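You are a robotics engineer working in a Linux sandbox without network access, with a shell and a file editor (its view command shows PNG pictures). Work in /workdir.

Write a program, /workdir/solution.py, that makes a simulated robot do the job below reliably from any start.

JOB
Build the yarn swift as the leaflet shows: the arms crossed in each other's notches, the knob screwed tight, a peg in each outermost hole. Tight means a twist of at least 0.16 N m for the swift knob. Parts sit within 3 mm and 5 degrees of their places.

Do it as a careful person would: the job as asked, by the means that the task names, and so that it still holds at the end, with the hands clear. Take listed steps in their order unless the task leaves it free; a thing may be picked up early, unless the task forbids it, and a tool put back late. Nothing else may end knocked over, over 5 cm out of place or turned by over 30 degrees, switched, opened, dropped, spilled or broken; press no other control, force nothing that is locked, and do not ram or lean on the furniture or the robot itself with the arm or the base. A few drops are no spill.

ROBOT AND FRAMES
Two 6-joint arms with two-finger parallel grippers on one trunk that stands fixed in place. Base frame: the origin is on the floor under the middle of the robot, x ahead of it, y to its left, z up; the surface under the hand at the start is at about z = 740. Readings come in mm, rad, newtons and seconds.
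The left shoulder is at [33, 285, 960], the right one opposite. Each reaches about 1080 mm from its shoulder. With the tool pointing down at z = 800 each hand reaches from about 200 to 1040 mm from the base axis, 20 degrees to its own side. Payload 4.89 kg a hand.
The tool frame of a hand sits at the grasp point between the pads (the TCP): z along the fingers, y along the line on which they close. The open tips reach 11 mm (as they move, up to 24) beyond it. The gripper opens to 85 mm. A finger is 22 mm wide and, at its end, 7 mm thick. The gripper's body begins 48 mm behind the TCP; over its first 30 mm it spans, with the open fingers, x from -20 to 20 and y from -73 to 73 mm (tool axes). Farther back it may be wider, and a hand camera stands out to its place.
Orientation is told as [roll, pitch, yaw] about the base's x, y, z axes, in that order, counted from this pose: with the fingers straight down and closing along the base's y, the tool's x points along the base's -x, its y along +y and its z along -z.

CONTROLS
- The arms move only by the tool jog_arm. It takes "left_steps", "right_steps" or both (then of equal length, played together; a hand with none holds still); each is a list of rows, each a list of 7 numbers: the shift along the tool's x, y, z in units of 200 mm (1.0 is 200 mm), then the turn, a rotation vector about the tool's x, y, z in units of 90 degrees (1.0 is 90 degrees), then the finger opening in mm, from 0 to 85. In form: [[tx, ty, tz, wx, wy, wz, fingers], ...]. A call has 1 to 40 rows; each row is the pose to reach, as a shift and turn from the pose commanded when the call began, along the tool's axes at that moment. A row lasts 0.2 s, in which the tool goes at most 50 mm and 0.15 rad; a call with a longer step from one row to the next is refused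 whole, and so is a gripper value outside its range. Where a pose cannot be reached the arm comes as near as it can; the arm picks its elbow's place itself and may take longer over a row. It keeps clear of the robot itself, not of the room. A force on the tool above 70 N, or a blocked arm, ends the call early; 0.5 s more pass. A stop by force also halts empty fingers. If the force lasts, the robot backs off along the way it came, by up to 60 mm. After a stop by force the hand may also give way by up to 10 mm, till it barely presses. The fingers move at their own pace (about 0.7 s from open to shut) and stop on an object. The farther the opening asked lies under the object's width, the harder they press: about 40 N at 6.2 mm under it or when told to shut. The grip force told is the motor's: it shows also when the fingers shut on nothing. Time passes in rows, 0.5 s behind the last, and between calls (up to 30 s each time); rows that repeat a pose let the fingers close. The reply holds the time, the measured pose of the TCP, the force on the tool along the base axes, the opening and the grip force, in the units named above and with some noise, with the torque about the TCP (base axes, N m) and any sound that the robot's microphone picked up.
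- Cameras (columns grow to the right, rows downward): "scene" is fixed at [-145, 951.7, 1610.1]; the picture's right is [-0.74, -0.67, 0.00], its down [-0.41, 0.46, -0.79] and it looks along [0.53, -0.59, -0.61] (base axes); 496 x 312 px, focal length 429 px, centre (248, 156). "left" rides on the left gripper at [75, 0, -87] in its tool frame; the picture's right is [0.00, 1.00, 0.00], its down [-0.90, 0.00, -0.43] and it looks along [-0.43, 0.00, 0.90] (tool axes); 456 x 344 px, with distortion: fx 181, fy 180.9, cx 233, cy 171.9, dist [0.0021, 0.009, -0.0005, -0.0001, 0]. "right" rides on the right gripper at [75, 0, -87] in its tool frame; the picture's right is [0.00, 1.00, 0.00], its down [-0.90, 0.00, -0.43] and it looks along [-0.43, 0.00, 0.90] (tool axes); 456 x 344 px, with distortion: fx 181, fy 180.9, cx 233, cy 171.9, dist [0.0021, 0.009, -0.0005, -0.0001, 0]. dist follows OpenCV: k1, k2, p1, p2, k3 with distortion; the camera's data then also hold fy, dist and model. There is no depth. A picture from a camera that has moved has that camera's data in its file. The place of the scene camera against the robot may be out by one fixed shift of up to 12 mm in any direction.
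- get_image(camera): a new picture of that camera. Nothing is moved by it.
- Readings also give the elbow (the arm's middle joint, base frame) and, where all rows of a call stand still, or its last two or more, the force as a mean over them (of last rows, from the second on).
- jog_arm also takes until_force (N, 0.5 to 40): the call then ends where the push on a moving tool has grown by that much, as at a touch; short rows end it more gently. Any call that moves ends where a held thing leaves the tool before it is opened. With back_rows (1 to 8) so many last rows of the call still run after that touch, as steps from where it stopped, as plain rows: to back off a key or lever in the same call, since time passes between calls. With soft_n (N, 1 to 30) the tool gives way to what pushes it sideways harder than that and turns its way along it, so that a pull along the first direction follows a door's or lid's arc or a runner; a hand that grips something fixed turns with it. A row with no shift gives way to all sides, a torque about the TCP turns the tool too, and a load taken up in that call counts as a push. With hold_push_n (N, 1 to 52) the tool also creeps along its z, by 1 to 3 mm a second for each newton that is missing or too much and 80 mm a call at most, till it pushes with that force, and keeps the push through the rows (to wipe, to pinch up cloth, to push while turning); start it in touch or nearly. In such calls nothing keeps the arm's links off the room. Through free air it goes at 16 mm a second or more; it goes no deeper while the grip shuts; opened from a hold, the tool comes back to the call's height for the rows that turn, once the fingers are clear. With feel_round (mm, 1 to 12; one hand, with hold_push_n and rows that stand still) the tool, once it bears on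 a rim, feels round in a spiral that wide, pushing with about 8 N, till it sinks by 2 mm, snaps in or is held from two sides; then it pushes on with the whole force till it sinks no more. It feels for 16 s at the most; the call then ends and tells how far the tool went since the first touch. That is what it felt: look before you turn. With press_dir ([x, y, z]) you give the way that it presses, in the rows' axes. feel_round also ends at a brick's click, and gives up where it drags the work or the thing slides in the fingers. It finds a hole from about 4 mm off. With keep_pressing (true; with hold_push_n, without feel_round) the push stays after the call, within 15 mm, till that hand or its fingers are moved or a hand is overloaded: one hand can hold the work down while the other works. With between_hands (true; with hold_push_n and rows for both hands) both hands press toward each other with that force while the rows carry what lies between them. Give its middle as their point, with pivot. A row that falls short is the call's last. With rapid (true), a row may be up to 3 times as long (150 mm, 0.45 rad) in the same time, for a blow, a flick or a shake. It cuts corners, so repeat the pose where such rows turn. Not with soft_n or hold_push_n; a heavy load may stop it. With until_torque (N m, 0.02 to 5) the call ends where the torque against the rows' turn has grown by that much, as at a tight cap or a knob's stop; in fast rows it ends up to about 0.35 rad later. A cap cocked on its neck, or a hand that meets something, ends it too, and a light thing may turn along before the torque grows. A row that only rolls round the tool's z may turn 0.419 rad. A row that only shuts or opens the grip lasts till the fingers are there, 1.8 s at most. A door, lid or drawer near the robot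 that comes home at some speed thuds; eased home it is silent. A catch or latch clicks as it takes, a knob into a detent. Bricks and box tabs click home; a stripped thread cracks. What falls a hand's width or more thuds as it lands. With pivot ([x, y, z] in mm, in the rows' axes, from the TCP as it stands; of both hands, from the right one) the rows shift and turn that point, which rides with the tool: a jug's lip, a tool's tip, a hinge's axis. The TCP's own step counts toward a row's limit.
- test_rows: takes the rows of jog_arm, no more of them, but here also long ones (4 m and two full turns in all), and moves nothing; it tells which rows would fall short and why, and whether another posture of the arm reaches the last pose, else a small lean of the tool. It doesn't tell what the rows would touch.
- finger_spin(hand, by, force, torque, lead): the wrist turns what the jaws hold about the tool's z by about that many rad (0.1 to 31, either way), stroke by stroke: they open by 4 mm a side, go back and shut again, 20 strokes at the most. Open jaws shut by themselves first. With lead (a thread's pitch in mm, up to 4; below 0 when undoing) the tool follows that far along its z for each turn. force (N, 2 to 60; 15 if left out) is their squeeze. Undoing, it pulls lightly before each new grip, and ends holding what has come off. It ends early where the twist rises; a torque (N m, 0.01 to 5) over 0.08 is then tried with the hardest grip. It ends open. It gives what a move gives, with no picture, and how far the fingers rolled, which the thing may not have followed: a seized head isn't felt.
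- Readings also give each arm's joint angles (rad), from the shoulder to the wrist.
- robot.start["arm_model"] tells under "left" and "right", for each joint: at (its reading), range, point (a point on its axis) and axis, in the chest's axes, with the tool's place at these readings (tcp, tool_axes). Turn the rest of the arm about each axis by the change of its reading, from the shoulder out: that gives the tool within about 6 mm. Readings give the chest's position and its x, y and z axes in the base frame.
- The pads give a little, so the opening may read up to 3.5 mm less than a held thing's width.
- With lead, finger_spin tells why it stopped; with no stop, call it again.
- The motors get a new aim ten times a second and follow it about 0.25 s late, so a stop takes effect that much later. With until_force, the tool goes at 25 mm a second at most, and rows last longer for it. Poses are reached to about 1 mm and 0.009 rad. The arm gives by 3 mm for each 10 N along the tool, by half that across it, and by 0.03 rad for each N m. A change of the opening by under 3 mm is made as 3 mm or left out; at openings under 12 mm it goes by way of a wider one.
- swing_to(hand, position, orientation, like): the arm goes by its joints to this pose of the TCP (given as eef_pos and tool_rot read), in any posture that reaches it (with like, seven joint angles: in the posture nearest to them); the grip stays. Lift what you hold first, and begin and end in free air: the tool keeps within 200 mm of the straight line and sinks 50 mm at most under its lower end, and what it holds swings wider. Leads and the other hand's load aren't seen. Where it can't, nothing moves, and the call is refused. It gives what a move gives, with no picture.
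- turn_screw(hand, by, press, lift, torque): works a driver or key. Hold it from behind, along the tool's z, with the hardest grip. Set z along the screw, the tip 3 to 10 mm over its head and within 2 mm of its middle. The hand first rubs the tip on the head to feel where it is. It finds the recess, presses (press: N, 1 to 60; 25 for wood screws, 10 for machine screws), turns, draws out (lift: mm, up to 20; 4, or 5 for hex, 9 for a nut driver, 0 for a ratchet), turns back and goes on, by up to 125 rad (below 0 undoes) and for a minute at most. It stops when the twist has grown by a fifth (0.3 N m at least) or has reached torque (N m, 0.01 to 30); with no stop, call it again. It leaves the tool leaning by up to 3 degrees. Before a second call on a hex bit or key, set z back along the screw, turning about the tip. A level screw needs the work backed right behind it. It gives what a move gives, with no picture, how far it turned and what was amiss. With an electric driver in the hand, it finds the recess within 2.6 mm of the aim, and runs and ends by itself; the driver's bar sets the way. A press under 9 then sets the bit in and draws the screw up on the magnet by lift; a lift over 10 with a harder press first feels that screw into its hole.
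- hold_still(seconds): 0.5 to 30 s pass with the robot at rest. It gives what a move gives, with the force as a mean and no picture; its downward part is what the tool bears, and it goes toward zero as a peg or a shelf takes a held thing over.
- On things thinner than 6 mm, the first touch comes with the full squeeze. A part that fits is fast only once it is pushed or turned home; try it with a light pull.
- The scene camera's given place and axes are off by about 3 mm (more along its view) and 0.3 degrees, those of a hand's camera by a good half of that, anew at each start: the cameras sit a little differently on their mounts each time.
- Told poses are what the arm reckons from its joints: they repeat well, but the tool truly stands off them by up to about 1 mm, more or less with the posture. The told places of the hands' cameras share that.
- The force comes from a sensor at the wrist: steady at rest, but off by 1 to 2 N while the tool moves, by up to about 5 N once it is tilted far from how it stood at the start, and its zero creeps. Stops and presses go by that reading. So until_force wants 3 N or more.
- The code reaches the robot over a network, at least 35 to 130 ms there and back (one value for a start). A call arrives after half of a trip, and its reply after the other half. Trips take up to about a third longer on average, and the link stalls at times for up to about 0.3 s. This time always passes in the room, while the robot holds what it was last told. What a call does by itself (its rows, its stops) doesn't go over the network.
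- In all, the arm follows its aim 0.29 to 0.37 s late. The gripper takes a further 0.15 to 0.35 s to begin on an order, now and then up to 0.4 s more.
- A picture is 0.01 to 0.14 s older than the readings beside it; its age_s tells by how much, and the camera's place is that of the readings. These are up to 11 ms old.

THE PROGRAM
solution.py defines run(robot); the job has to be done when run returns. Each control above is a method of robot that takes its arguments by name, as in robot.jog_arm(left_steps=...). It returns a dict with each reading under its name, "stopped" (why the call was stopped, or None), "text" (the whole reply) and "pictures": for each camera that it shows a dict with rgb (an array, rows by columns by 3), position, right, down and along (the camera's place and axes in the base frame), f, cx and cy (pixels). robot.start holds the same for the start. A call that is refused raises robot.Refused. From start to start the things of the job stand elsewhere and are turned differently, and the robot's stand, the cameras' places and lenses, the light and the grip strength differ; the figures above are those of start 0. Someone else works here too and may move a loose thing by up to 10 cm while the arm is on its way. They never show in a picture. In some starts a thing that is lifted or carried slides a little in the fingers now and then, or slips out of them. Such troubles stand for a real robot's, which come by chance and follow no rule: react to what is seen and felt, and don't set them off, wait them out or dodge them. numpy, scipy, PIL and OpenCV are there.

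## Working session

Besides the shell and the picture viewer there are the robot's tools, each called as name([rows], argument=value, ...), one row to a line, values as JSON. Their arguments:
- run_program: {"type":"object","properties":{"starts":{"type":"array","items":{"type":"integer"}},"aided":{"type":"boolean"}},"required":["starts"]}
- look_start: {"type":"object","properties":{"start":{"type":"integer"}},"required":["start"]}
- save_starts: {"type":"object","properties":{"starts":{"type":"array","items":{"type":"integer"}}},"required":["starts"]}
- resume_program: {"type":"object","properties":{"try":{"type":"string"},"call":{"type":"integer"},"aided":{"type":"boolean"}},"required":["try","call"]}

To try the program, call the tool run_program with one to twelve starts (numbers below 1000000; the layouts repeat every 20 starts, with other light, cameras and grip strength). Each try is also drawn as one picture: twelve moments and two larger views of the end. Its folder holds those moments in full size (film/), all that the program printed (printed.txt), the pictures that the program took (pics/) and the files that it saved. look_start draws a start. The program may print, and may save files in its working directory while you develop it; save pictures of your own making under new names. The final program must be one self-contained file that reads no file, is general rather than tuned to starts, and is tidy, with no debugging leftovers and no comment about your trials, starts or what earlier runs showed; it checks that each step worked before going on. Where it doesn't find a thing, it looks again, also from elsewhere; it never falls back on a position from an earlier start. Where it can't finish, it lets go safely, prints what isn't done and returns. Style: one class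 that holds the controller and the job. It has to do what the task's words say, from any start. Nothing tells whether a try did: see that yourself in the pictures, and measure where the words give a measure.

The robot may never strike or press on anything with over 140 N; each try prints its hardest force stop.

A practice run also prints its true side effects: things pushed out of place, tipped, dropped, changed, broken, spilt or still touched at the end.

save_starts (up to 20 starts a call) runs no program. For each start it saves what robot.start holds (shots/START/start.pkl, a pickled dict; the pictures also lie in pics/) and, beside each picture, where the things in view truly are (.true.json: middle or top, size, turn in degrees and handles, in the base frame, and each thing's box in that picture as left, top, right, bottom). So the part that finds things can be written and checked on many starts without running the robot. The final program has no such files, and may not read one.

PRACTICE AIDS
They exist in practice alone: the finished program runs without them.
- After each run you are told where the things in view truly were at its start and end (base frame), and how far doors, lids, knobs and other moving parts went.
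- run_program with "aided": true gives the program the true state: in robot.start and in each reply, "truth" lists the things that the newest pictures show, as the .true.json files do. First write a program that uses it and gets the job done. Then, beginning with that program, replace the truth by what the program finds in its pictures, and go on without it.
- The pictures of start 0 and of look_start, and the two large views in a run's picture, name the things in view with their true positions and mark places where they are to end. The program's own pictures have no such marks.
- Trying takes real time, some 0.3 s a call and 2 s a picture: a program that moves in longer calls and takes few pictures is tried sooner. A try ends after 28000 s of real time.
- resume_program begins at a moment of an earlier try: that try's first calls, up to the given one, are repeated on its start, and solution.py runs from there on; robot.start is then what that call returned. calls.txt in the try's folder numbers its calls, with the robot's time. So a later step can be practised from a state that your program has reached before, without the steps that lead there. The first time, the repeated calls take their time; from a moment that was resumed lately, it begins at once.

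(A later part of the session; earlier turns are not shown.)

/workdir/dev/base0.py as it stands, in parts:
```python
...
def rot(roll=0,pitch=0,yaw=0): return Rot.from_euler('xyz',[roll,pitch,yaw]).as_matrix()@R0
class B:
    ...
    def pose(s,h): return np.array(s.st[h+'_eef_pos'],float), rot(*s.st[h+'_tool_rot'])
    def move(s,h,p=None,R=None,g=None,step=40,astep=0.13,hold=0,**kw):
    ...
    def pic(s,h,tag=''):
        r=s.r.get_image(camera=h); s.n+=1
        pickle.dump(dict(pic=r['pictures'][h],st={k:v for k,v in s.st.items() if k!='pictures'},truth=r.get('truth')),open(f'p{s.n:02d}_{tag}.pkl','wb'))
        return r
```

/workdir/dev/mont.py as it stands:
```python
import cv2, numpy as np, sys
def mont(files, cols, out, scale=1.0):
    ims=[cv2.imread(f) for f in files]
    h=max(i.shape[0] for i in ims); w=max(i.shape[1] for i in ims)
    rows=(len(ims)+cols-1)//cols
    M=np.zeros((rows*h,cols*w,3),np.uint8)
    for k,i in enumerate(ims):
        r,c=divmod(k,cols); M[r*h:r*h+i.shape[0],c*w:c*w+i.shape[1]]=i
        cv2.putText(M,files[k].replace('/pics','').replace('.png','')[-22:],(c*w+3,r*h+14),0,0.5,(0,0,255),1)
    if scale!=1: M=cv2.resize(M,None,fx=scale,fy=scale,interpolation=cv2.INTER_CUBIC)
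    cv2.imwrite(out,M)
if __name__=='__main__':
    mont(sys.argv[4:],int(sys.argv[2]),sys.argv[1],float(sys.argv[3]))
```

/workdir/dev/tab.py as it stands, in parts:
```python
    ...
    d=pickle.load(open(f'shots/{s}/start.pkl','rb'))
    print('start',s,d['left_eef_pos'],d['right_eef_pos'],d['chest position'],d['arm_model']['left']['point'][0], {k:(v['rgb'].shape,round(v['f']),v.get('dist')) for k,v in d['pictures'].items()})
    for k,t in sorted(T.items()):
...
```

run_program(starts=[4], aided=true)

```text
start 4: the program ran to its end; ended at 47 s after 44 calls; force stops 0; side effects: none; picture: runs/003_start4/film.png
truly, at the start (base frame, mm): swift foot middle [645.0, 231.0, 786.0], turned 169.0 degrees; bearing bush middle [750.0, 13.0, 746.0], turned -160.0 degrees; swift arm middle [448.0, 131.0, 749.0], turned 87.0 degrees; swift arm middle [668.0, 381.0, 749.0], turned -7.0 degrees; brass washer middle [507.0, -173.0, 758.0], turned -94.0 degrees; yarn peg middle [764.0, -132.0, 799.0], turned -90.0 degrees; yarn peg middle [763.0, -177.0, 799.0], turned -90.0 degrees; yarn peg middle [763.0, -222.0, 799.0], turned -90.0 degrees; yarn peg middle [763.0, -267.0, 799.0], turned -90.0 degrees; swift knob middle [636.0, -148.0, 754.0], turned 127.0 degrees; fittings board middle [507.0, -173.0, 748.0], turned -94.0 degrees; yarn peg block middle [763.0, -200.0, 751.0], turned -90.0 degrees; leaflet middle [935.0, 38.0, 873.0], turned -86.0 degrees
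truly, at the end (base frame, mm): swift foot middle [645.0, 231.0, 786.0], turned 169.0 degrees; bearing bush middle [750.0, 13.0, 746.0], turned -160.0 degrees; swift arm middle [448.0, 131.0, 749.0], turned 87.0 degrees; swift arm middle [668.0, 381.0, 749.0], turned -7.0 degrees; brass washer middle [507.0, -173.0, 758.0], turned -94.0 degrees; yarn peg middle [764.0, -132.0, 799.0], turned -90.0 degrees; yarn peg middle [763.0, -177.0, 799.0], turned -90.0 degrees; yarn peg middle [763.0, -222.0, 799.0], turned -90.0 degrees; yarn peg middle [763.0, -267.0, 799.0], turned -90.0 degrees; swift knob middle [636.0, -148.0, 754.0], turned 127.0 degrees; yarn peg block middle [763.0, -200.0, 751.0], turned -90.0 degrees; fittings board middle [507.0, -173.0, 748.0], turned -94.0 degrees; leaflet middle [935.0, 38.0, 873.0], turned -86.0 degrees; cotton reel middle [996.0, -400.0, 768.0], turned -90.0 degrees; cotton reel middle [946.0, -470.0, 768.0], turned -90.0 degrees
 131. 790.] -> [447.7 131.2 790.4] [0.002, 0.002, -0.004] F [0.5, 0.2, 0.2] T [-0.03, 0.09, 0.01] op 85.1 0.1 None t 18.2
move left [448. 131. 880.] -> [448.1 131.3 880.2] [0.002, 0.0, -0.004] F [0.1, -0.6, 0.2] T [0.1, 0.03, -0.02] op 85.1 0.0 None t 19.7
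move left [668. 381. 880.] -> [667.5 382.6 879.9] [-0.007, -0.002, 0.003] F [0.2, -0.5, 0.3] T [0.07, 0.03, 0.0] op 85.1 0.0 None t 22.2
move left [668. 381. 790.] -> [667.8 381.1 789.5] [0.004, -0.004, 0.003] F [-0.2, -0.2, 0.2] T [0.02, -0.02, 0.01] op 85.1 0.0 None t 23.7
move left [668. 381. 880.] -> [668.2 380.8 880. ] [0.007, 0.003, -0.005] F [0.2, -0.3, 0.0] T [0.04, 0.04, -0.01] op 85.1 0.0 None t 25.2
move left [ 500.  400. 1000.] -> [500.  400.1 999.8] [-0.003, 0.001, 0.005] F [0.5, 0.1, -0.3] T [0.01, 0.1, 0.0] op 85.1 0.1 None t 27.1
move right [ 507. -173.  950.] -> [ 507.3 -172.7  949.9] [-0.002, 0.0, 0.0] F [0.4, -0.3, 0.0] T [0.05, 0.04, 0.01] op 85.1 0.1 None t 28.5
move right [ 507. -173.  798.] -> [ 506.8 -173.1  798.1] [0.0, 0.0, 0.0] F [0.3, -0.3, -0.5] T [0.08, 0.03, 0.02] op 85.1 0.0 None t 30.0
move right [ 507. -173.  950.] -> [ 506.6 -173.1  949.5] [0.0, -0.002, 0.0] F [0.4, 0.2, -0.5] T [0.02, 0.08, 0.01] op 85.1 0.0 None t 31.7
move right [ 636. -148.  950.] -> [ 636.4 -147.9  949.3] [-0.002, 0.003, 0.0] F [0.5, -0.2, 0.0] T [0.04, 0.04, 0.01] op 85.1 0.1 None t 33.2
move right [ 636. -148.  794.] -> [ 636.  -147.8  794.3] [0.004, -0.002, 0.0] F [0.5, 0.0, 0.1] T [0.05, 0.05, 0.01] op 85.1 0.1 None t 34.8
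move right [ 636. -148.  950.] -> [ 635.9 -147.9  950.3] [-0.002, 0.002, 0.0] F [0.4, -0.1, -0.1] T [0.02, 0.05, -0.04] op 85.1 0.1 None t 36.4
move right [750.  13. 950.] -> [750.1  13.3 950.2] [-0.003, 0.004, 0.0] F [0.0, -0.2, 0.5] T [0.06, -0.01, 0.01] op 85.1 0.1 None t 38.3
move right [750.  13. 786.] -> [751.4  13.7 786.6] [0.003, -0.004, 0.0] F [0.1, -0.2, 0.3] T [0.05, 0.01, 0.02] op 85.1 0.0 None t 40.0
move right [750.  13. 950.] -> [749.5  12.4 950.1] [0.005, -0.005, -0.002] F [-0.2, -0.4, -0.1] T [0.06, -0.02, -0.02] op 85.1 0.0 None t 42.0
move right [ 763. -200.  950.] -> [ 763.5 -199.8  950.5] [-0.001, -0.004, 0.0] F [0.5, 0.2, 0.0] T [0.0, 0.06, -0.02] op 85.1 0.0 None t 44.0
move right [ 763. -200.  890.] -> [ 762.7 -200.4  889.2] [-0.002, 0.007, -0.002] F [0.2, 0.2, 0.4] T [-0.01, 0.01, -0.01] op 85.1 0.1 None t 45.2
move right [ 643. -200.  880.] -> [ 642.7 -200.   881.1] [0.0, -0.703, 0.005] F [-1.3, -0.4, 1.4] T [0.02, 0.02, 0.1] op 85.1 0.0 None t 47.3
```

```bash
cd /workdir; ls -R runs/003_start4; head -c 5000 runs/003_start4/printed.txt; head -20 runs/003_start4/calls.txt
```

```text
runs/003_start4:
calls.txt
film
film.png
p01_leaf.pkl
p02_leaf.pkl
p03_leaf.pkl
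p04_leaf.pkl
p05_foot.pkl
p06_foot.pkl
p07_foot.pkl
p08_arm.pkl
p09_arm.pkl
p10_arm.pkl
p11_arm.pkl
p12_sher.pkl
p13_knob.pkl
p14_bush.pkl
p15_peg.pkl
p16_peg.pkl
p17_peg.pkl
pics
printed.txt
solution.py

runs/003_start4/film:
00_0s.png
01_5s.png
02_10s.png
03_10s.png
04_17s.png
05_22s.png
06_28s.png
07_35s.png
08_40s.png
09_40s.png
10_45s.png
11_47s.png

runs/003_start4/pics:
000_left.json
000_left.png
000_right.json
000_right.png
000_scene.json
000_scene.png
002_left.json
002_left.png
004_left.json
004_left.png
007_left.json
007_left.png
009_left.json
009_left.png
011_left.json
011_left.png
014_left.json
014_left.png
016_left.json
016_left.png
020_left.json
020_left.png
022_left.json
022_left.png
026_left.json
026_left.png
028_left.json
028_left.png
034_right.json
034_right.png
039_right.json
039_right.png
044_right.json
044_right.png
047_right.json
047_right.png
050_right.json
050_right.png
052_right.json
052_right.png
{'name': 'swift foot', 'centre': [645.0, 231.0, 786.0], 'size': [144.0, 144.0, 93.0], 'yaw': 169.0, 'tilt': 0, 'foot_top_z': [740.0, 833.0]}
{'name': 'bearing bush', 'centre': [750.0, 13.0, 746.0], 'size': [36.0, 36.0, 12.0], 'yaw': -160.0, 'tilt': 0, 'foot_top_z': [740.0, 752.0]}
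{'name': 'swift arm', 'centre': [448.0, 131.0, 749.0], 'size': [360.0, 30.0, 18.0], 'yaw': 87.0, 'tilt': 0, 'foot_top_z': [740.0, 758.0]}
{'name': 'swift arm', 'centre': [668.0, 381.0, 749.0], 'size': [360.0, 30.0, 18.0], 'yaw': -7.0, 'tilt': 180, 'foot_top_z': [740.0, 758.0]}
{'name': 'brass washer', 'centre': [507.0, -173.0, 758.0], 'size': [32.0, 32.0, 5.0], 'yaw': -94.0, 'tilt': 0, 'foot_top_z': [756.0, 761.0]}
{'name': 'yarn peg', 'centre': [764.0, -132.0, 799.0], 'size': [17.0, 17.0, 104.0], 'yaw': -90.0, 'tilt': 0, 'foot_top_z': [747.0, 851.0]}
{'name': 'yarn peg', 'centre': [763.0, -177.0, 799.0], 'size': [17.0, 17.0, 104.0], 'yaw': -90.0, 'tilt': 0, 'foot_top_z': [747.0, 851.0]}
{'name': 'yarn peg', 'centre': [763.0, -222.0, 799.0], 'size': [17.0, 17.0, 104.0], 'yaw': -90.0, 'tilt': 0, 'foot_top_z': [747.0, 851.0]}
{'name': 'yarn peg', 'centre': [763.0, -267.0, 799.0], 'size': [17.0, 17.0, 104.0], 'yaw': -90.0, 'tilt': 0, 'foot_top_z': [747.0, 851.0]}
{'name': 'swift knob', 'centre': [636.0, -148.0, 754.0], 'size': [34.0, 34.0, 28.0], 'yaw': 127.0, 'tilt': 0, 'foot_top_z': [740.0, 768.0]}
{'name': 'fittings board', 'centre': [507.0, -173.0, 748.0], 'size': [210.0, 70.0, 16.0], 'yaw': -94.0, 'tilt': 0, 'foot_top_z': [740.0, 756.0]}
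{'name': 'yarn peg block', 'centre': [763.0, -200.0, 751.0], 'size': [180.0, 60.0, 23.0], 'yaw': -90.0, 'tilt': 0, 'foot_top_z': [740.0, 763.0]}
{'name': 'leaflet', 'centre': [935.0, 38.0, 873.0], 'size': [420.0, 193.0, 265.0], 'yaw': -86.0, 'tilt': 0, 'foot_top_z': [740.0, 1005.0]}
move left [805. 138. 993.] -> [804.6 138.7 992.5] [0.0, -0.494, 0.002] F [-2.0, -1.8, 0.1] T [0.18, -0.24, 0.11] op 85.1 0.1 None t 1.9
move left [765. 138. 913.] -> [765.4 137.8 912.8] [-0.003, -0.506, 0.004] F [-1.2, -0.9, 1.1] T [0.09, -0.05, 0.05] op 85.1 0.1 None t 3.4
move left [805.  18. 993.] -> [805.1  17.9 992.6] [0.002, -0.498, -0.004] F [-2.4, -1.5, 0.1] T [0.16, -0.27, 0.09] op 85.1 0.0 None t 5.0
move left [765.  18. 913.] -> [764.6  17.9 913.5] [0.0, -0.501, -0.002] F [-1.4, -1.5, 0.3] T [0.17, -0.14, 0.11] op 85.1 0.1 None t 6.5
taken dict_keys(['stopped', 'text', 'taken', 'truth', 'pictures'])
move left [645. 231. 950.] -> [645.2 230.7 950.2] [-0.002, -0.007, 0.0] F [0.6, -0.9, 0.1] T [0.15, 0.09, 0.0] op 85.1 0.1 None t 8.8
move left [645. 231. 860.] -> [644.6 231.7 859.9] [0.001, 0.005, 0.0] F [-0.3, 0.1, 0.8] T [-0.02, -0.04, 0.01] op 85.1 0.1 None t 10.3
move left [545. 231. 860.] -> [544.2 230.3 860.3] [0.0, -0.895, -0.002] F [-3.6, -2.9, -0.4] T [0.24, -0.36, 0.29] op 85.1 0.0 None t 12.5
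move left [645. 231. 950.] -> [644.9 231.7 950.1] [-0.002, 0.0, 0.004] F [0.3, -0.5, -0.3] T [0.07, 0.04, -0.01] op 85.1 0.1 None t 14.8
move left [448. 131. 880.] -> [448.3 130.5 878.8] [0.002, -0.003, 0.004] F [0.9, 0.3, 0.3] T [-0.04, 0.14, 0.0] op 85.1 0.0 None t 16.8
move left [448. 131. 790.] -> [447.7 131.2 790.4] [0.002, 0.002, -0.004] F [0.5, 0.2, 0.2] T [-0.03, 0.09, 0.01] op 85.1 0.1 None t 18.2
move left [448. 131. 880.] -> [448.1 131.3 880.2] [0.002, 0.0, -0.004] F [0.1, -0.6, 0.2] T [0.1, 0.03, -0.02] op 85.1 0.0 None t 19.7
move left [668. 381. 880.] -> [667.5 382.6 879.9] [-0.007, -0.002, 0.003] F [0.2, -0.5, 0.3] T [0.07, 0.03, 0.0] op 85.1 0.0 None t 22.2
move left [668. 381. 790.] -> [667.8 381.1 789.5] [0.004, -0.004, 0.003] F [-0.2, -0.2, 0.2] T [0.02, -0.02, 0.01] op 85.1 0.0 None t 23.7
move left [668. 381. 880.] -> [668.2 380.8 880. ] [0.007, 0.003, -0.005] F [0.2, -0.3, 0.0] T [0.04, 0.04, -0.01] op 85.1 0.0 None t 25.2
move left [ 500.  400. 1000.] -> [500.  400.1 999.8] [-0.003, 0.001, 0.005] F [0.5, 0.1, -0.3] T [0.01, 0.1, 0.0] op 85.1 0.1 None t 27.1
move right [ 507. -173.  950.] -> [ 507.3 -172.7  949.9] [-0.002, 0.0, 0.0] F [0.4, -0.3, 0.0] T [0.05, 0.04, 0.01] op 85.1 0.1 None t 28.5
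move right [ 507. -173.  798.] -> [ 506.8 -173.1  798.1] [0.0, 0.0, 0.0] F [0.3, -0.3, -0.5] T [0.08, 0.03, 0.02] op 85.1 0.0 None t 30.0
move right [ 507. -173.  950.] -> [ 506.6 -173.1  949.5] [0.0, -0.002, 0.0] F [0.4, 0.2, -0.5] T [0.02, 0.08, 0.01] op 85.1 0.0 None t 31.7
move right [ 636. -148.  950.] -> [ 636.4 -147.9  949.3] [-0.002, 0.003, 0.0] F [0.5, -0.2, 0.0] T [0.04, 0.04, 0.01] op 85.1 0.1 None t 33.2
move right [ 636. -148.  794.] -> [ 636.  -147.8  794.3] [0.004, -0.002, 0.0] F [0.5, 0.0, 0.1] T [0.05, 0.05, 0.01] op 85.1 0.1 None t 34.8
move right [ 636. -148.  950.] -> [ 635.9 -147.9  950.3] [-0.002, 0.002, 0.0] F [0.4, -0.1, -0.1] T [0.02, 0.05, -0.04] op 85.1 0.1 None t 36.4
move right [750.  13. 950.] -> [750.1  13.3 950.2] [-0.003, 0.004, 0.0] F [0.0, -0.2, 0.5] T [0.06, -0.01, 0.01] op 85.1 0.1 None t 38.3
move right [750.  13. 786.] -> [751.4  13.7 786.6] [0.003, -0.004, 01 1.9 s jog_arm
2 2.0 s get_image
3 3.4 s jog_arm
4 3.5 s get_image
5 5.0 s jog_arm
6 5.1 s get_image
7 6.5 s jog_arm
8 6.6 s get_image
9 8.8 s jog_arm
10 8.9 s get_image
11 10.3 s jog_arm
12 10.4 s get_image
13 12.5 s jog_arm
14 12.7 s get_image
15 14.8 s jog_arm
16 16.8 s jog_arm
17 16.9 s get_image
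18 18.2 s jog_arm
19 18.3 s get_image
20 19.7 s jog_arm
```

View /workdir/runs/003_start4/film.png

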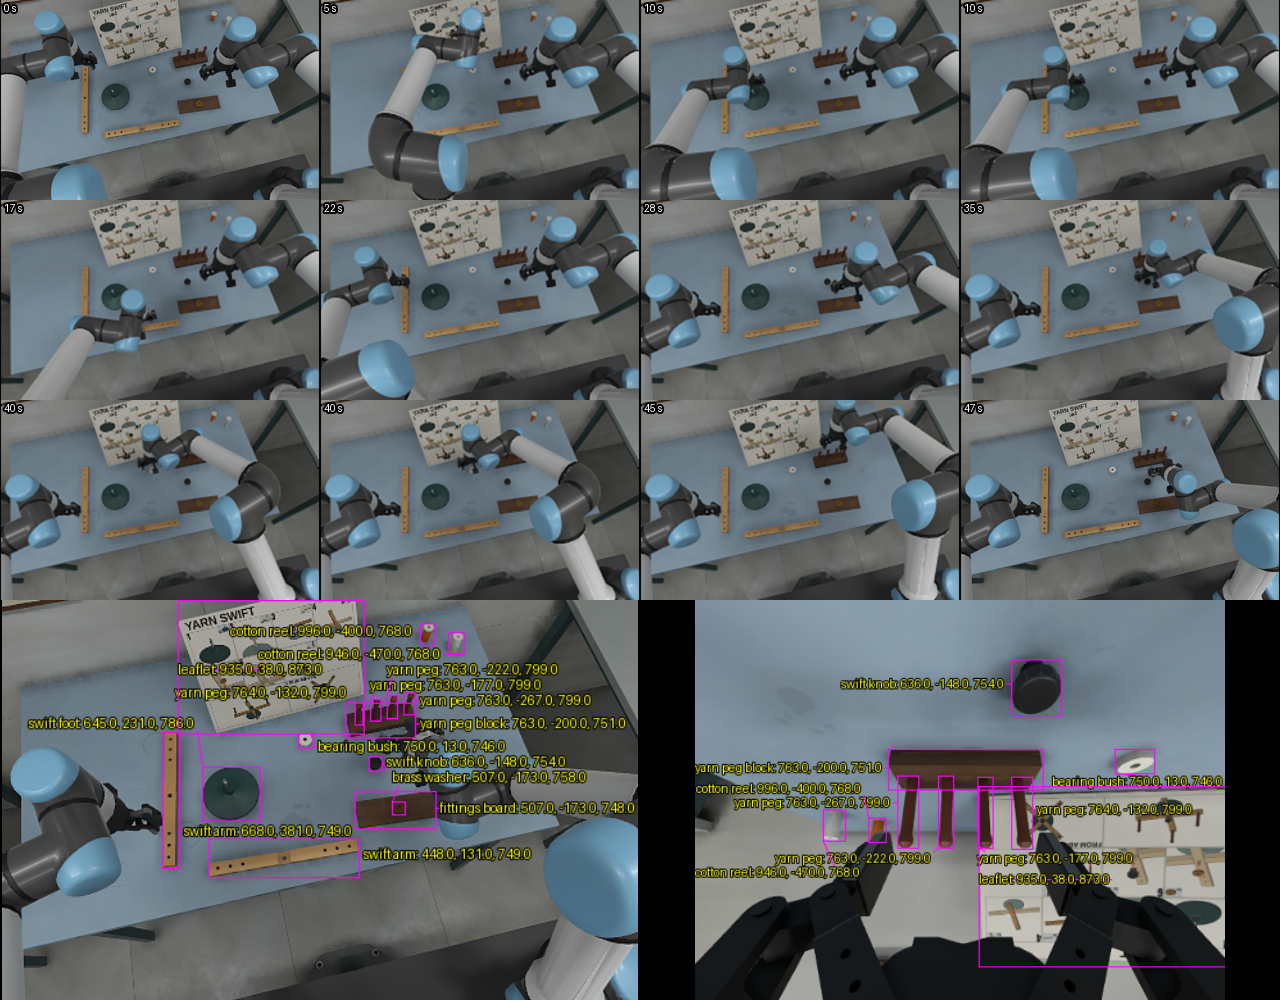

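```bash
cd /workdir; R=runs/003_start4/pics; python3 - <<'E'
import cv2,numpy as np
R='runs/003_start4/pics/'
ims=[cv2.rotate(cv2.imread(R+f'{n:03d}_left.png'),cv2.ROTATE_180) for n in (2,4,7,9)]
M=np.vstack([np.hstack(ims[:2]),np.hstack(ims[2:])])
cv2.imwrite('dev/a.png',cv2.resize(M,None,fx=2,fy=2,interpolation=cv2.INTER_CUBIC))
E
python3 dev/mont.py dev/m1.png 3 1.4 $R/011_left.png $R/014_left.png $R/016_left.png $R/020_left.png $R/022_left.png $R/026_left.png $R/028_left.png $R/034_right.png $R/039_right.png $R/044_right.png $R/047_right.png $R/050_right.png
```

```text
(no output)
```

View /workdir/dev/a.png

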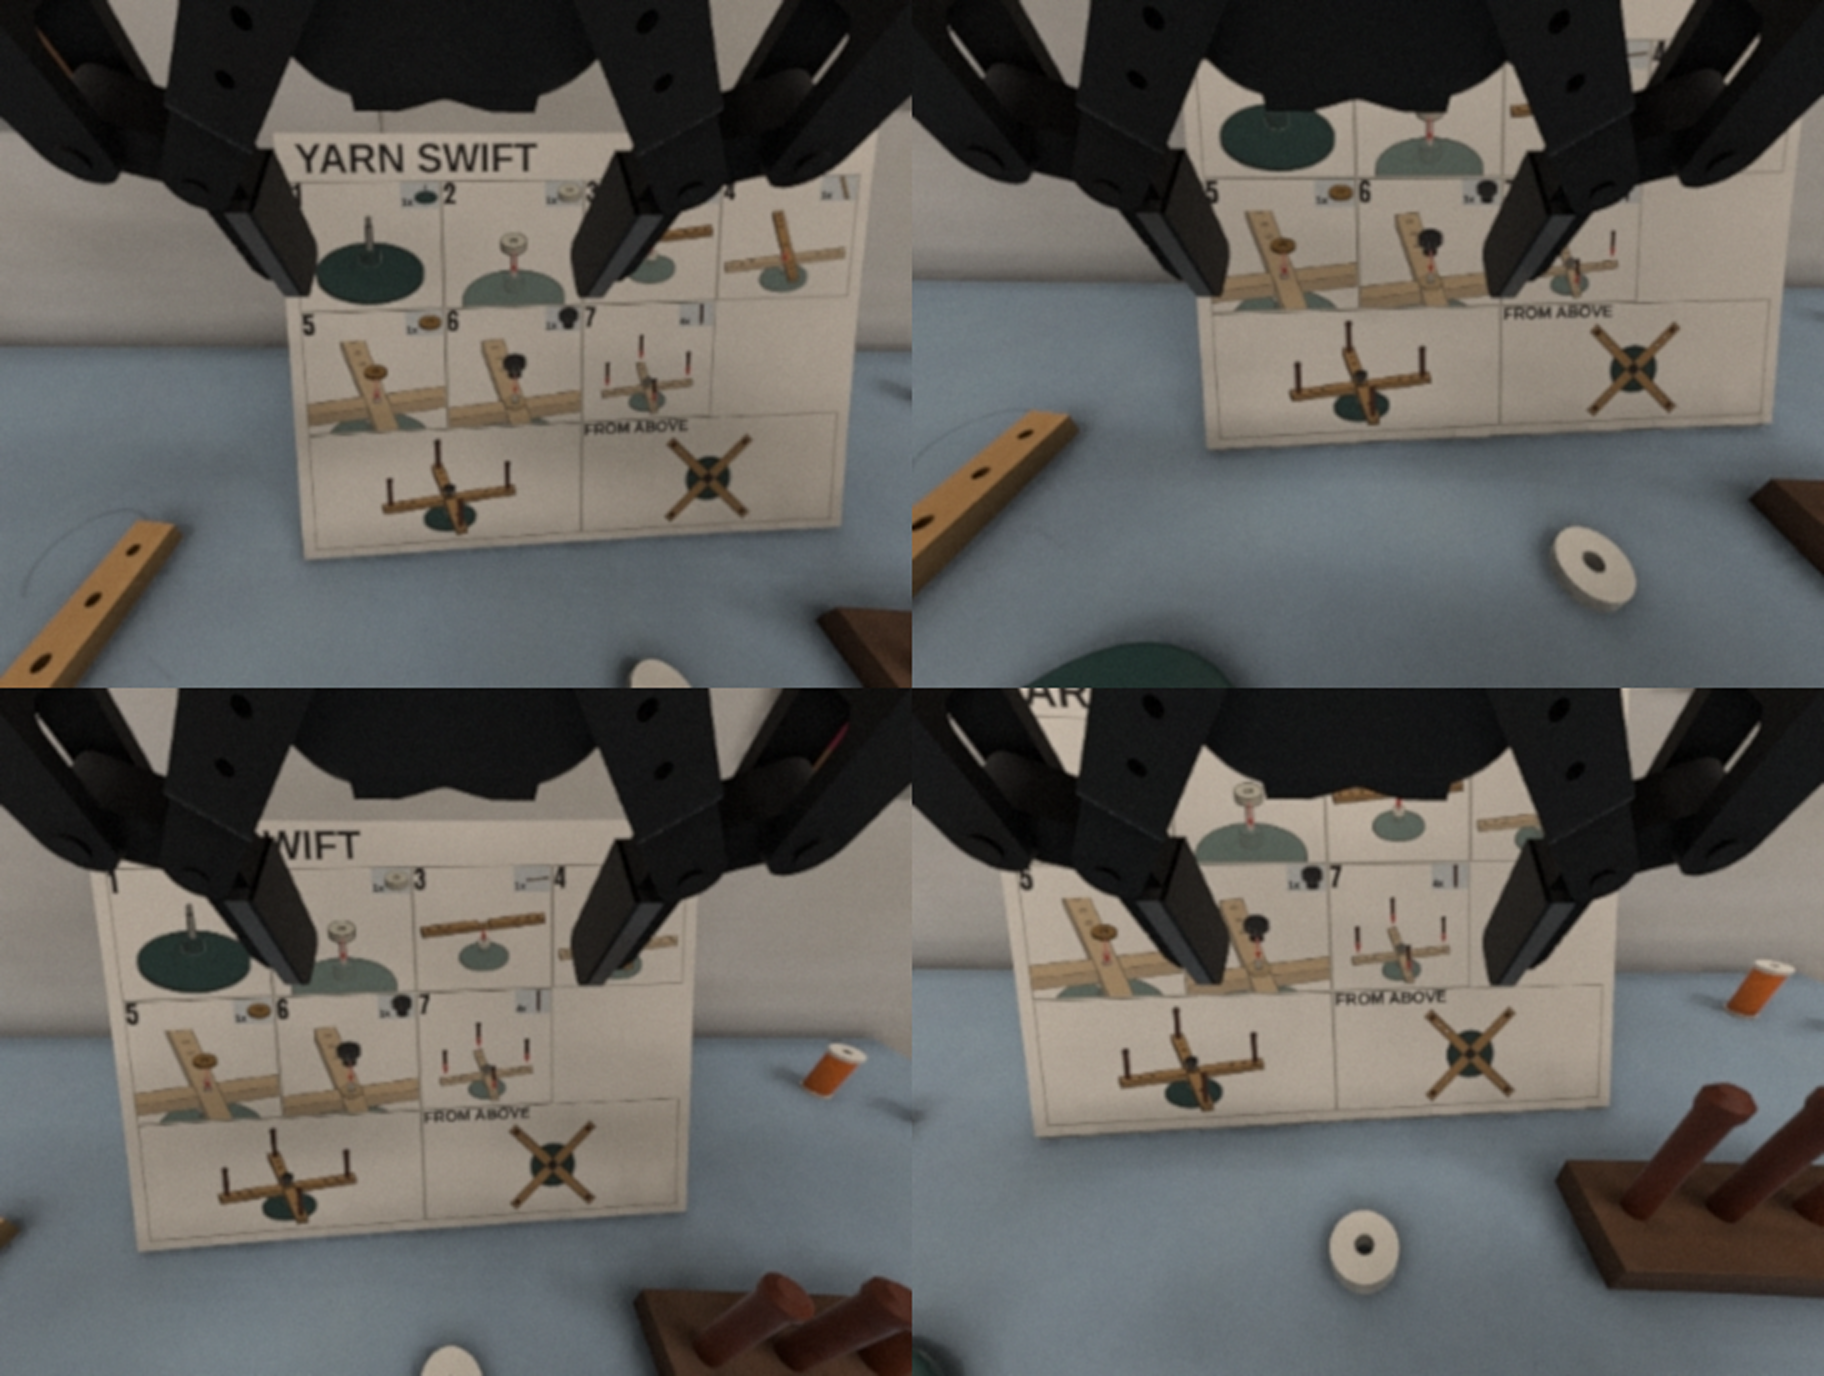

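View /workdir/dev/m1.png

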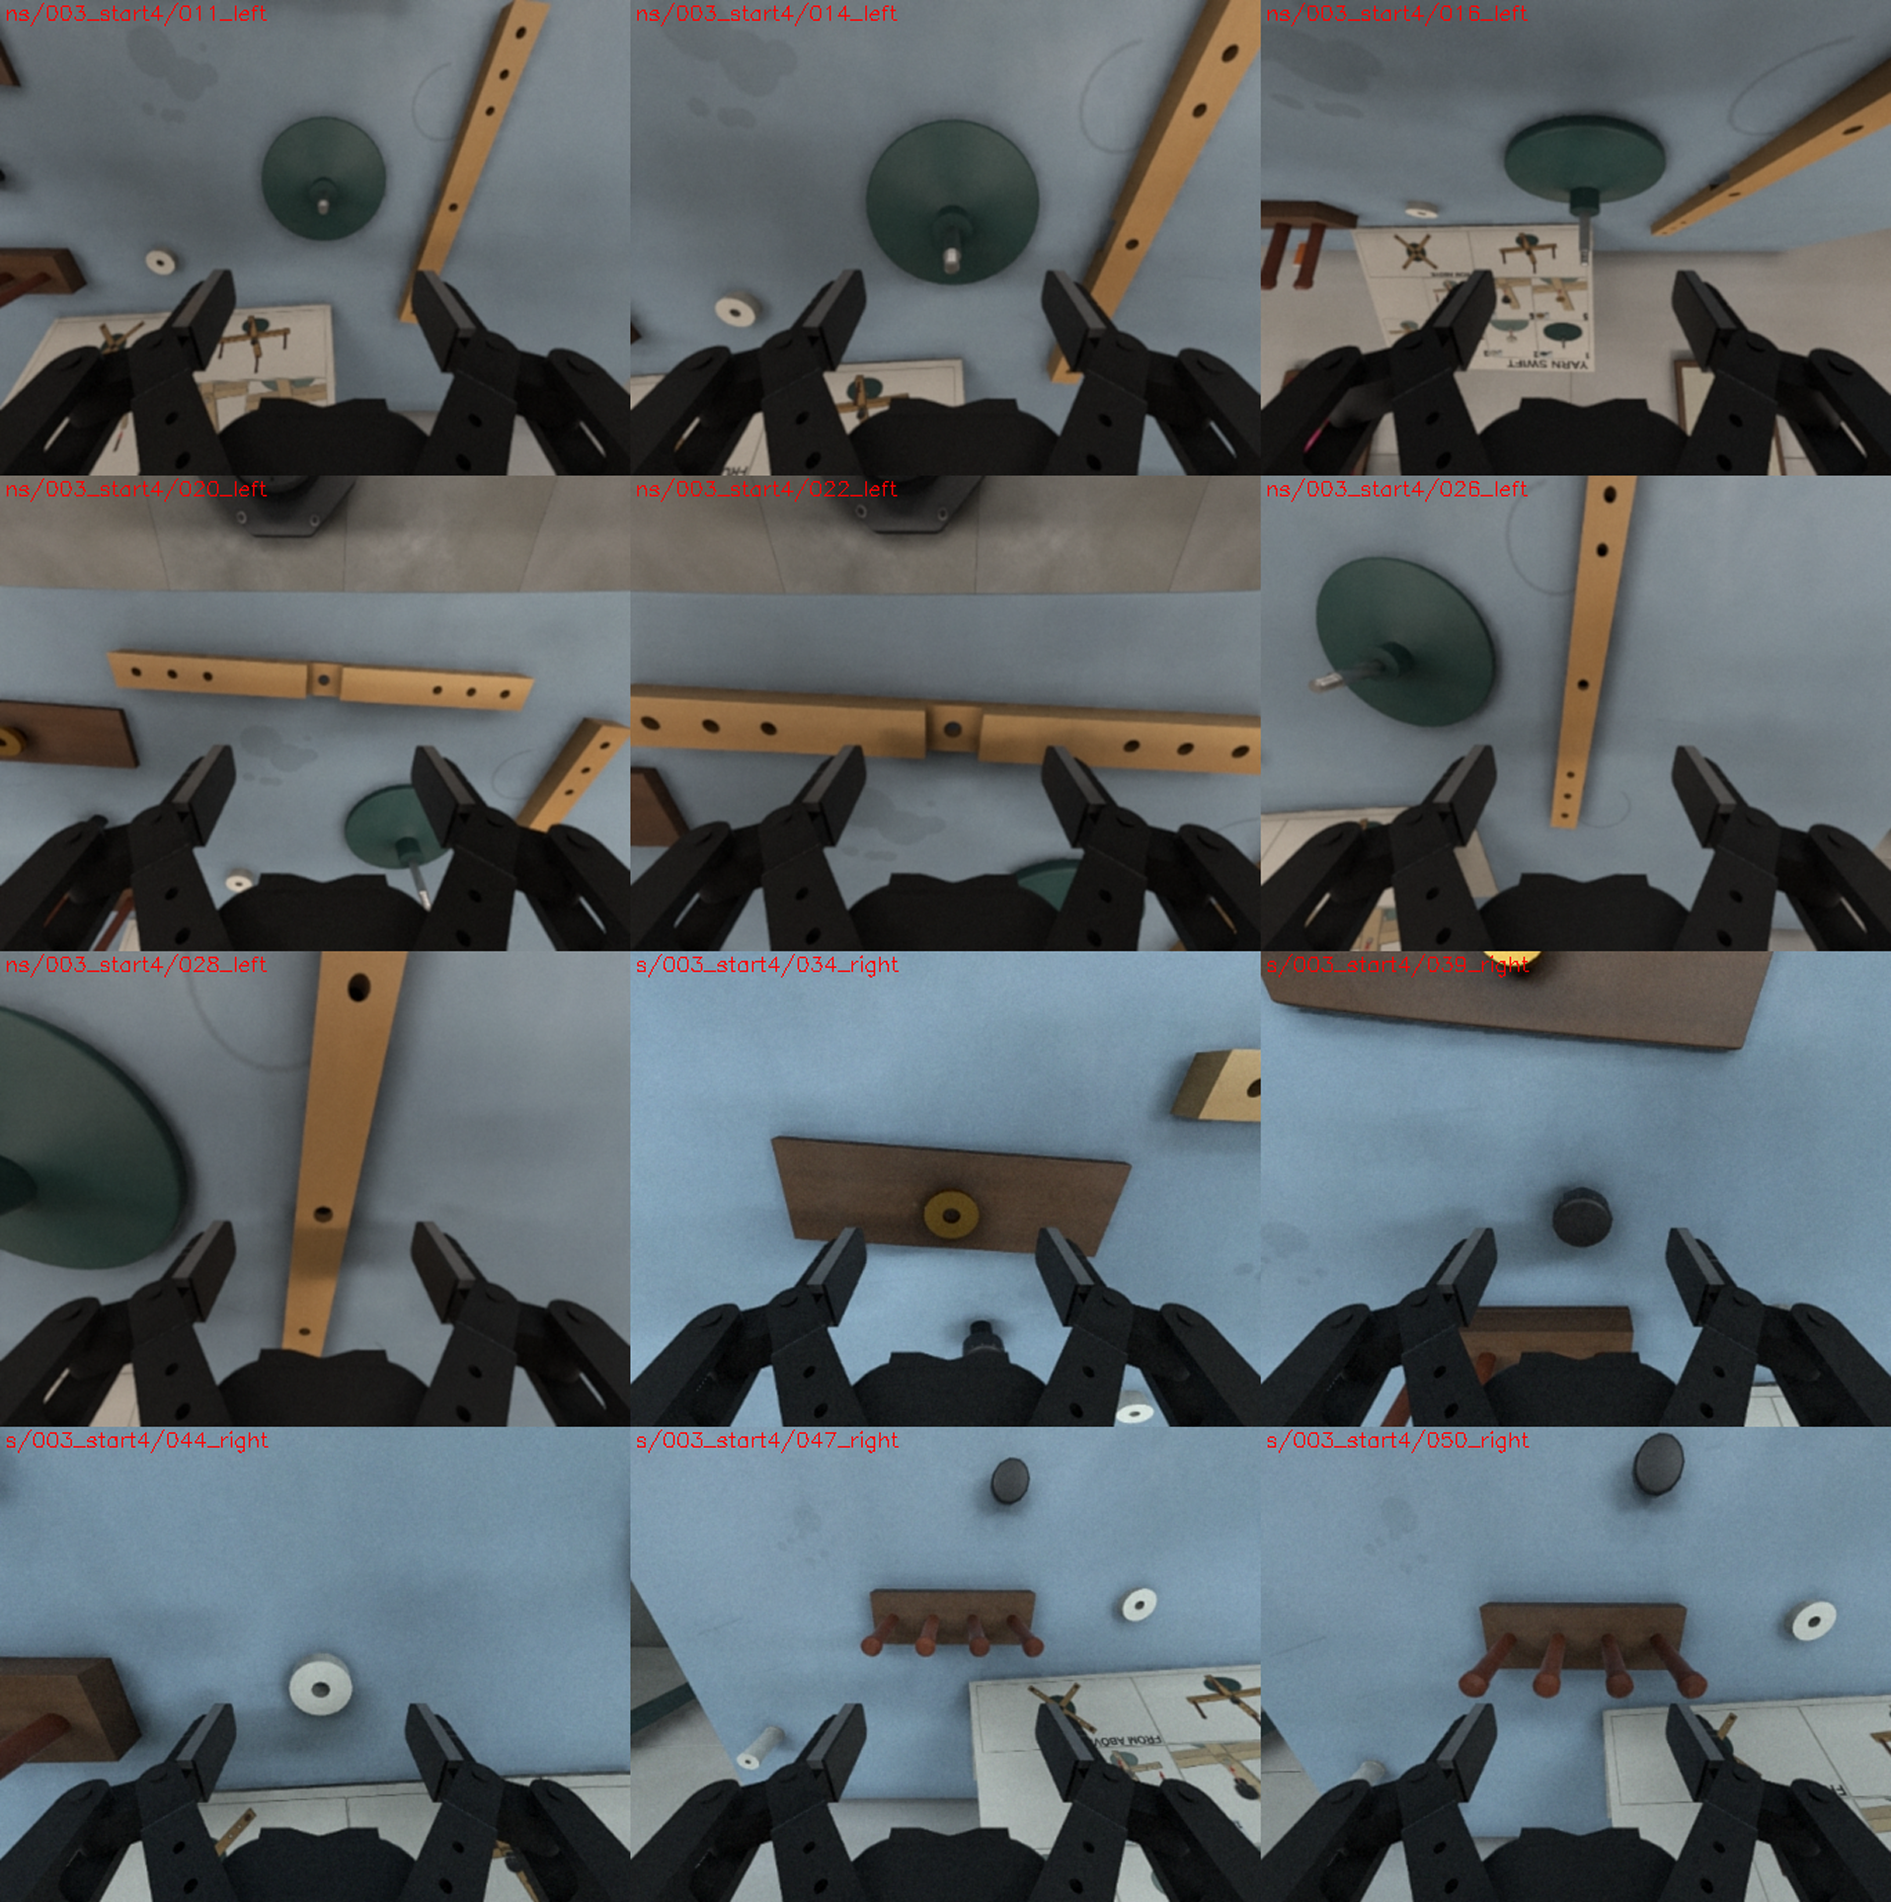

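```bash
cd /workdir; cat > dev/cam.py <<'E'
import numpy as np, cv2, pickle
class Cam:
    def __init__(s,pic):
        s.img=pic['rgb']; s.p=np.array(pic['position'],float)
        A=np.array([pic['right'],pic['down'],pic['along']],float)
        u,_,vt=np.linalg.svd(A); s.A=u@vt
        s.K=np.array([[pic['f'],0,pic['cx']],[0,pic.get('fy',pic['f']),pic['cy']],[0,0,1.]])
        s.d=np.array(pic.get('dist',np.zeros(5)),float)
    def proj(s,P):
        P=np.asarray(P,float); q=(P.reshape(-1,3)-s.p)@s.A.T
        x,y=q[:,0]/q[:,2],q[:,1]/q[:,2]; r2=x*x+y*y; k1,k2,p1,p2,k3=s.d
        f=1+k1*r2+k2*r2**2+k3*r2**3
        xd=x*f+2*p1*x*y+p2*(r2+2*x*x); yd=y*f+p1*(r2+2*y*y)+2*p2*x*y
        return np.stack([xd*s.K[0,0]+s.K[0,2],yd*s.K[1,1]+s.K[1,2]],-1).reshape(P.shape[:-1]+(2,))
    def ray(s,uv):
        uv=np.asarray(uv,float); n=cv2.undistortPoints(uv.reshape(-1,1,2),s.K,s.d).reshape(-1,2)
        return (np.c_[n,np.ones(len(n))]@s.A).reshape(uv.shape[:-1]+(3,))
    def at(s,uv,z):
        d=s.ray(uv); return s.p+d*((z-s.p[2])/d[...,2:3])
    def plane(s,o,ex,ey,W,H,res):
        a=(np.arange(int(W/res))+.5)*res-W/2; b=(np.arange(int(H/res))+.5)*res-H/2
        P=np.array(o,float)+a[None,:,None]*np.array(ex,float)+b[:,None,None]*np.array(ey,float)
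        uv=s.proj(P).astype(np.float32)
        return cv2.remap(s.img,uv[...,0],uv[...,1],cv2.INTER_CUBIC)
def load(f): 
    d=pickle.load(open(f,'rb')); return Cam(d['pic']),d
def grid(im,res,step=10):
    im=im.copy(); H,W=im.shape[:2]
    for k in range(-40,41):
        x=int(round(W/2+k*step/res)); y=int(round(H/2+k*step/res))
        if 0<=x<W: im[::4,x]=(255,255,0) if k else (255,0,0); cv2.putText(im,str(k*step),(x+2,12),0,.4,(255,0,0))
        if 0<=y<H: im[y,::4]=(255,255,0) if k else (255,0,0); cv2.putText(im,str(k*step),(2,y-2),0,.4,(255,0,0))
    return im
def save(f,im): cv2.imwrite(f,im[...,::-1])
E
python3 - <<'E'
import sys; sys.path.insert(0,'dev')
from cam import *
R='runs/003_start4/'
c,d=load(R+'p07_foot.pkl')
g=lambda im:(255*(im/255.)**0.6).astype(np.uint8)
a=grid(g(c.plane([645,231,790],[0,1,0],[0,0,-1],160,120,0.2)),0.2)
c,d=load(R+'p17_peg.pkl')
b=grid(g(c.plane([763,-200,800],[0,1,0],[0,0,-1],160,120,0.2)),0.2)
c,d=load(R+'p12_sher.pkl')
e=grid(g(c.plane([636,-148,760],[0,1,0],[0,0,-1],80,60,0.1)),0.1)
c,d=load(R+'p09_arm.pkl')
t=np.radians(87)
f=grid(g(c.plane([448,131,758],[np.cos(t),np.sin(t),0],[np.sin(t),-np.cos(t),0],400,75,0.25)),0.25)
h=grid(g(c.plane([448,131,749],[np.cos(t),np.sin(t),0],[np.sin(t),-np.cos(t),0],80,60,0.1)),0.1,5)
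save('dev/a.png',np.vstack([np.hstack([a,b]),np.hstack([e,h]),f]))
E
```

```text
(no output)
```

View /workdir/dev/a.png

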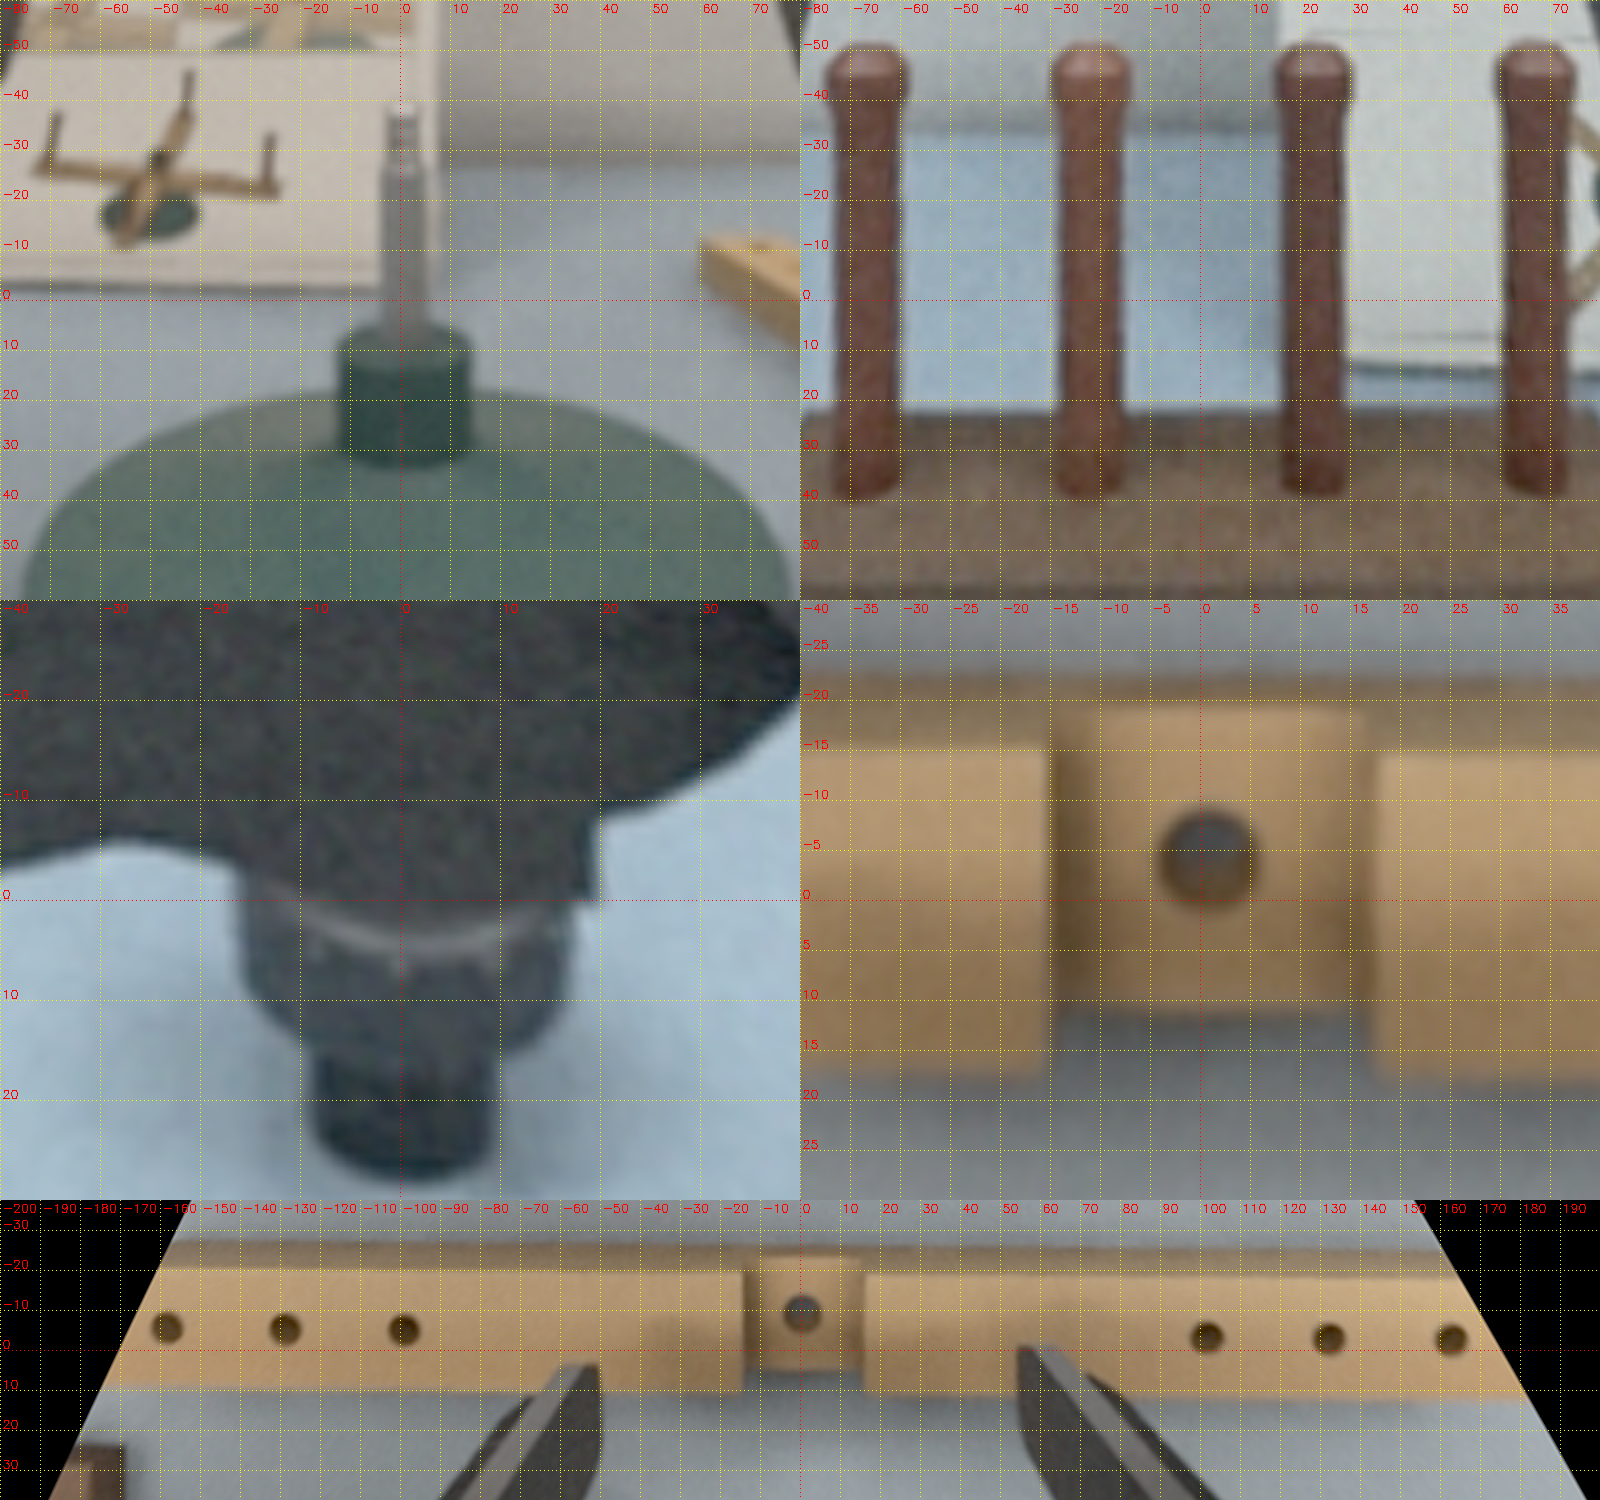

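```bash
cd /workdir; cat > dev/e2.py <<'E'
def run(robot):
    b=B(robot)
    T={}
    for t in robot.start['truth']: T.setdefault(t['name'],[]).append(t)
    h='left'
    p,R=b.pose(h); cp,cR=p.copy(),R.copy()
    def go(p,R,hold=0,n=None):
        nonlocal cp,cR
        p=np.array(p,float)
        d=cR.T@(p-cp); w=Rot.from_matrix(cR.T@R).as_rotvec()
        n=n or int(max(1,np.ceil(np.linalg.norm(d)/40),np.ceil(np.linalg.norm(w)/.13)))
        rows=[[*map(float,d*k/n/200),*map(float,w*k/n/(np.pi/2)),85] for k in range(1,n+1)]
        rows+=[rows[-1]]*hold
        b.st=robot.jog_arm(left_steps=rows); cp,cR=p,R
        q,Q=b.pose(h)
        print('cmd',p,'err',np.round(q-p,1),np.round(Rot.from_matrix(Q@R.T).as_rotvec(),4),b.st['t'])
    go([560,200,900],rot())
    print(b.st['text']); print(b.st.keys())
    for i in range(3): go([560,200,900],rot())
    b.st=robot.hold_still(seconds=1); print(b.pose(h)[0])
    for i in range(1,6): go([560+.3*i,200,900],rot())
    for i in range(1,6): go([561.5,200+1*i,900],rot())
    for i in range(1,6): go([561.5,205,900-5*i],rot())
    for i in range(1,4): go([561.5,205,875+20*i],rot(),hold=2)
    for i in range(3):
        go([560,100,900],rot()); go([560,200,900],rot())
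    for i in range(3):
        go([560,100,900],rot(),hold=2); go([560,200,900],rot(),hold=2)
    # finger reach
    b.move(h,[560,30,800],rot())
    for g in (85,60,45,34,28,13,0):
        b.move(h,[560,30,772],rot(),g=g,hold=4)
        b.move(h,[560,30,745],rot(),step=2,until_force=4)
        print(b.st['text'] if g==85 else '')
        b.move(h,[560,30,772],rot())
    b.move(h,[560,30,900],rot(),g=60)
    f=np.array(T['swift foot'][0]['centre'])
    b.move(h,[f[0],f[1],900],rot())
    b.move(h,[f[0],f[1],790],rot()); b.pic(h,'hub')
    b.move(h,g=0);b.pic(h,'hub')
    b.st=robot.hold_still(seconds=1); print(b.st['left_ft_force'])
    b.move(h,[f[0],f[1],810],rot(),step=5)
    b.st=robot.hold_still(seconds=1); print(b.st['left_ft_force'])
    b.move(h,[600,60,810],rot(),step=20)
    b.move(h,[600,60,785],rot(),step=3,until_force=12)
    b.move(h,g=60)
    b.move(h,[600,60,900],rot()); r=b.pic(h,'foot'); print(r['truth'])
E
cat dev/base0.py dev/e2.py > solution.py
```

```text
(no output)
```

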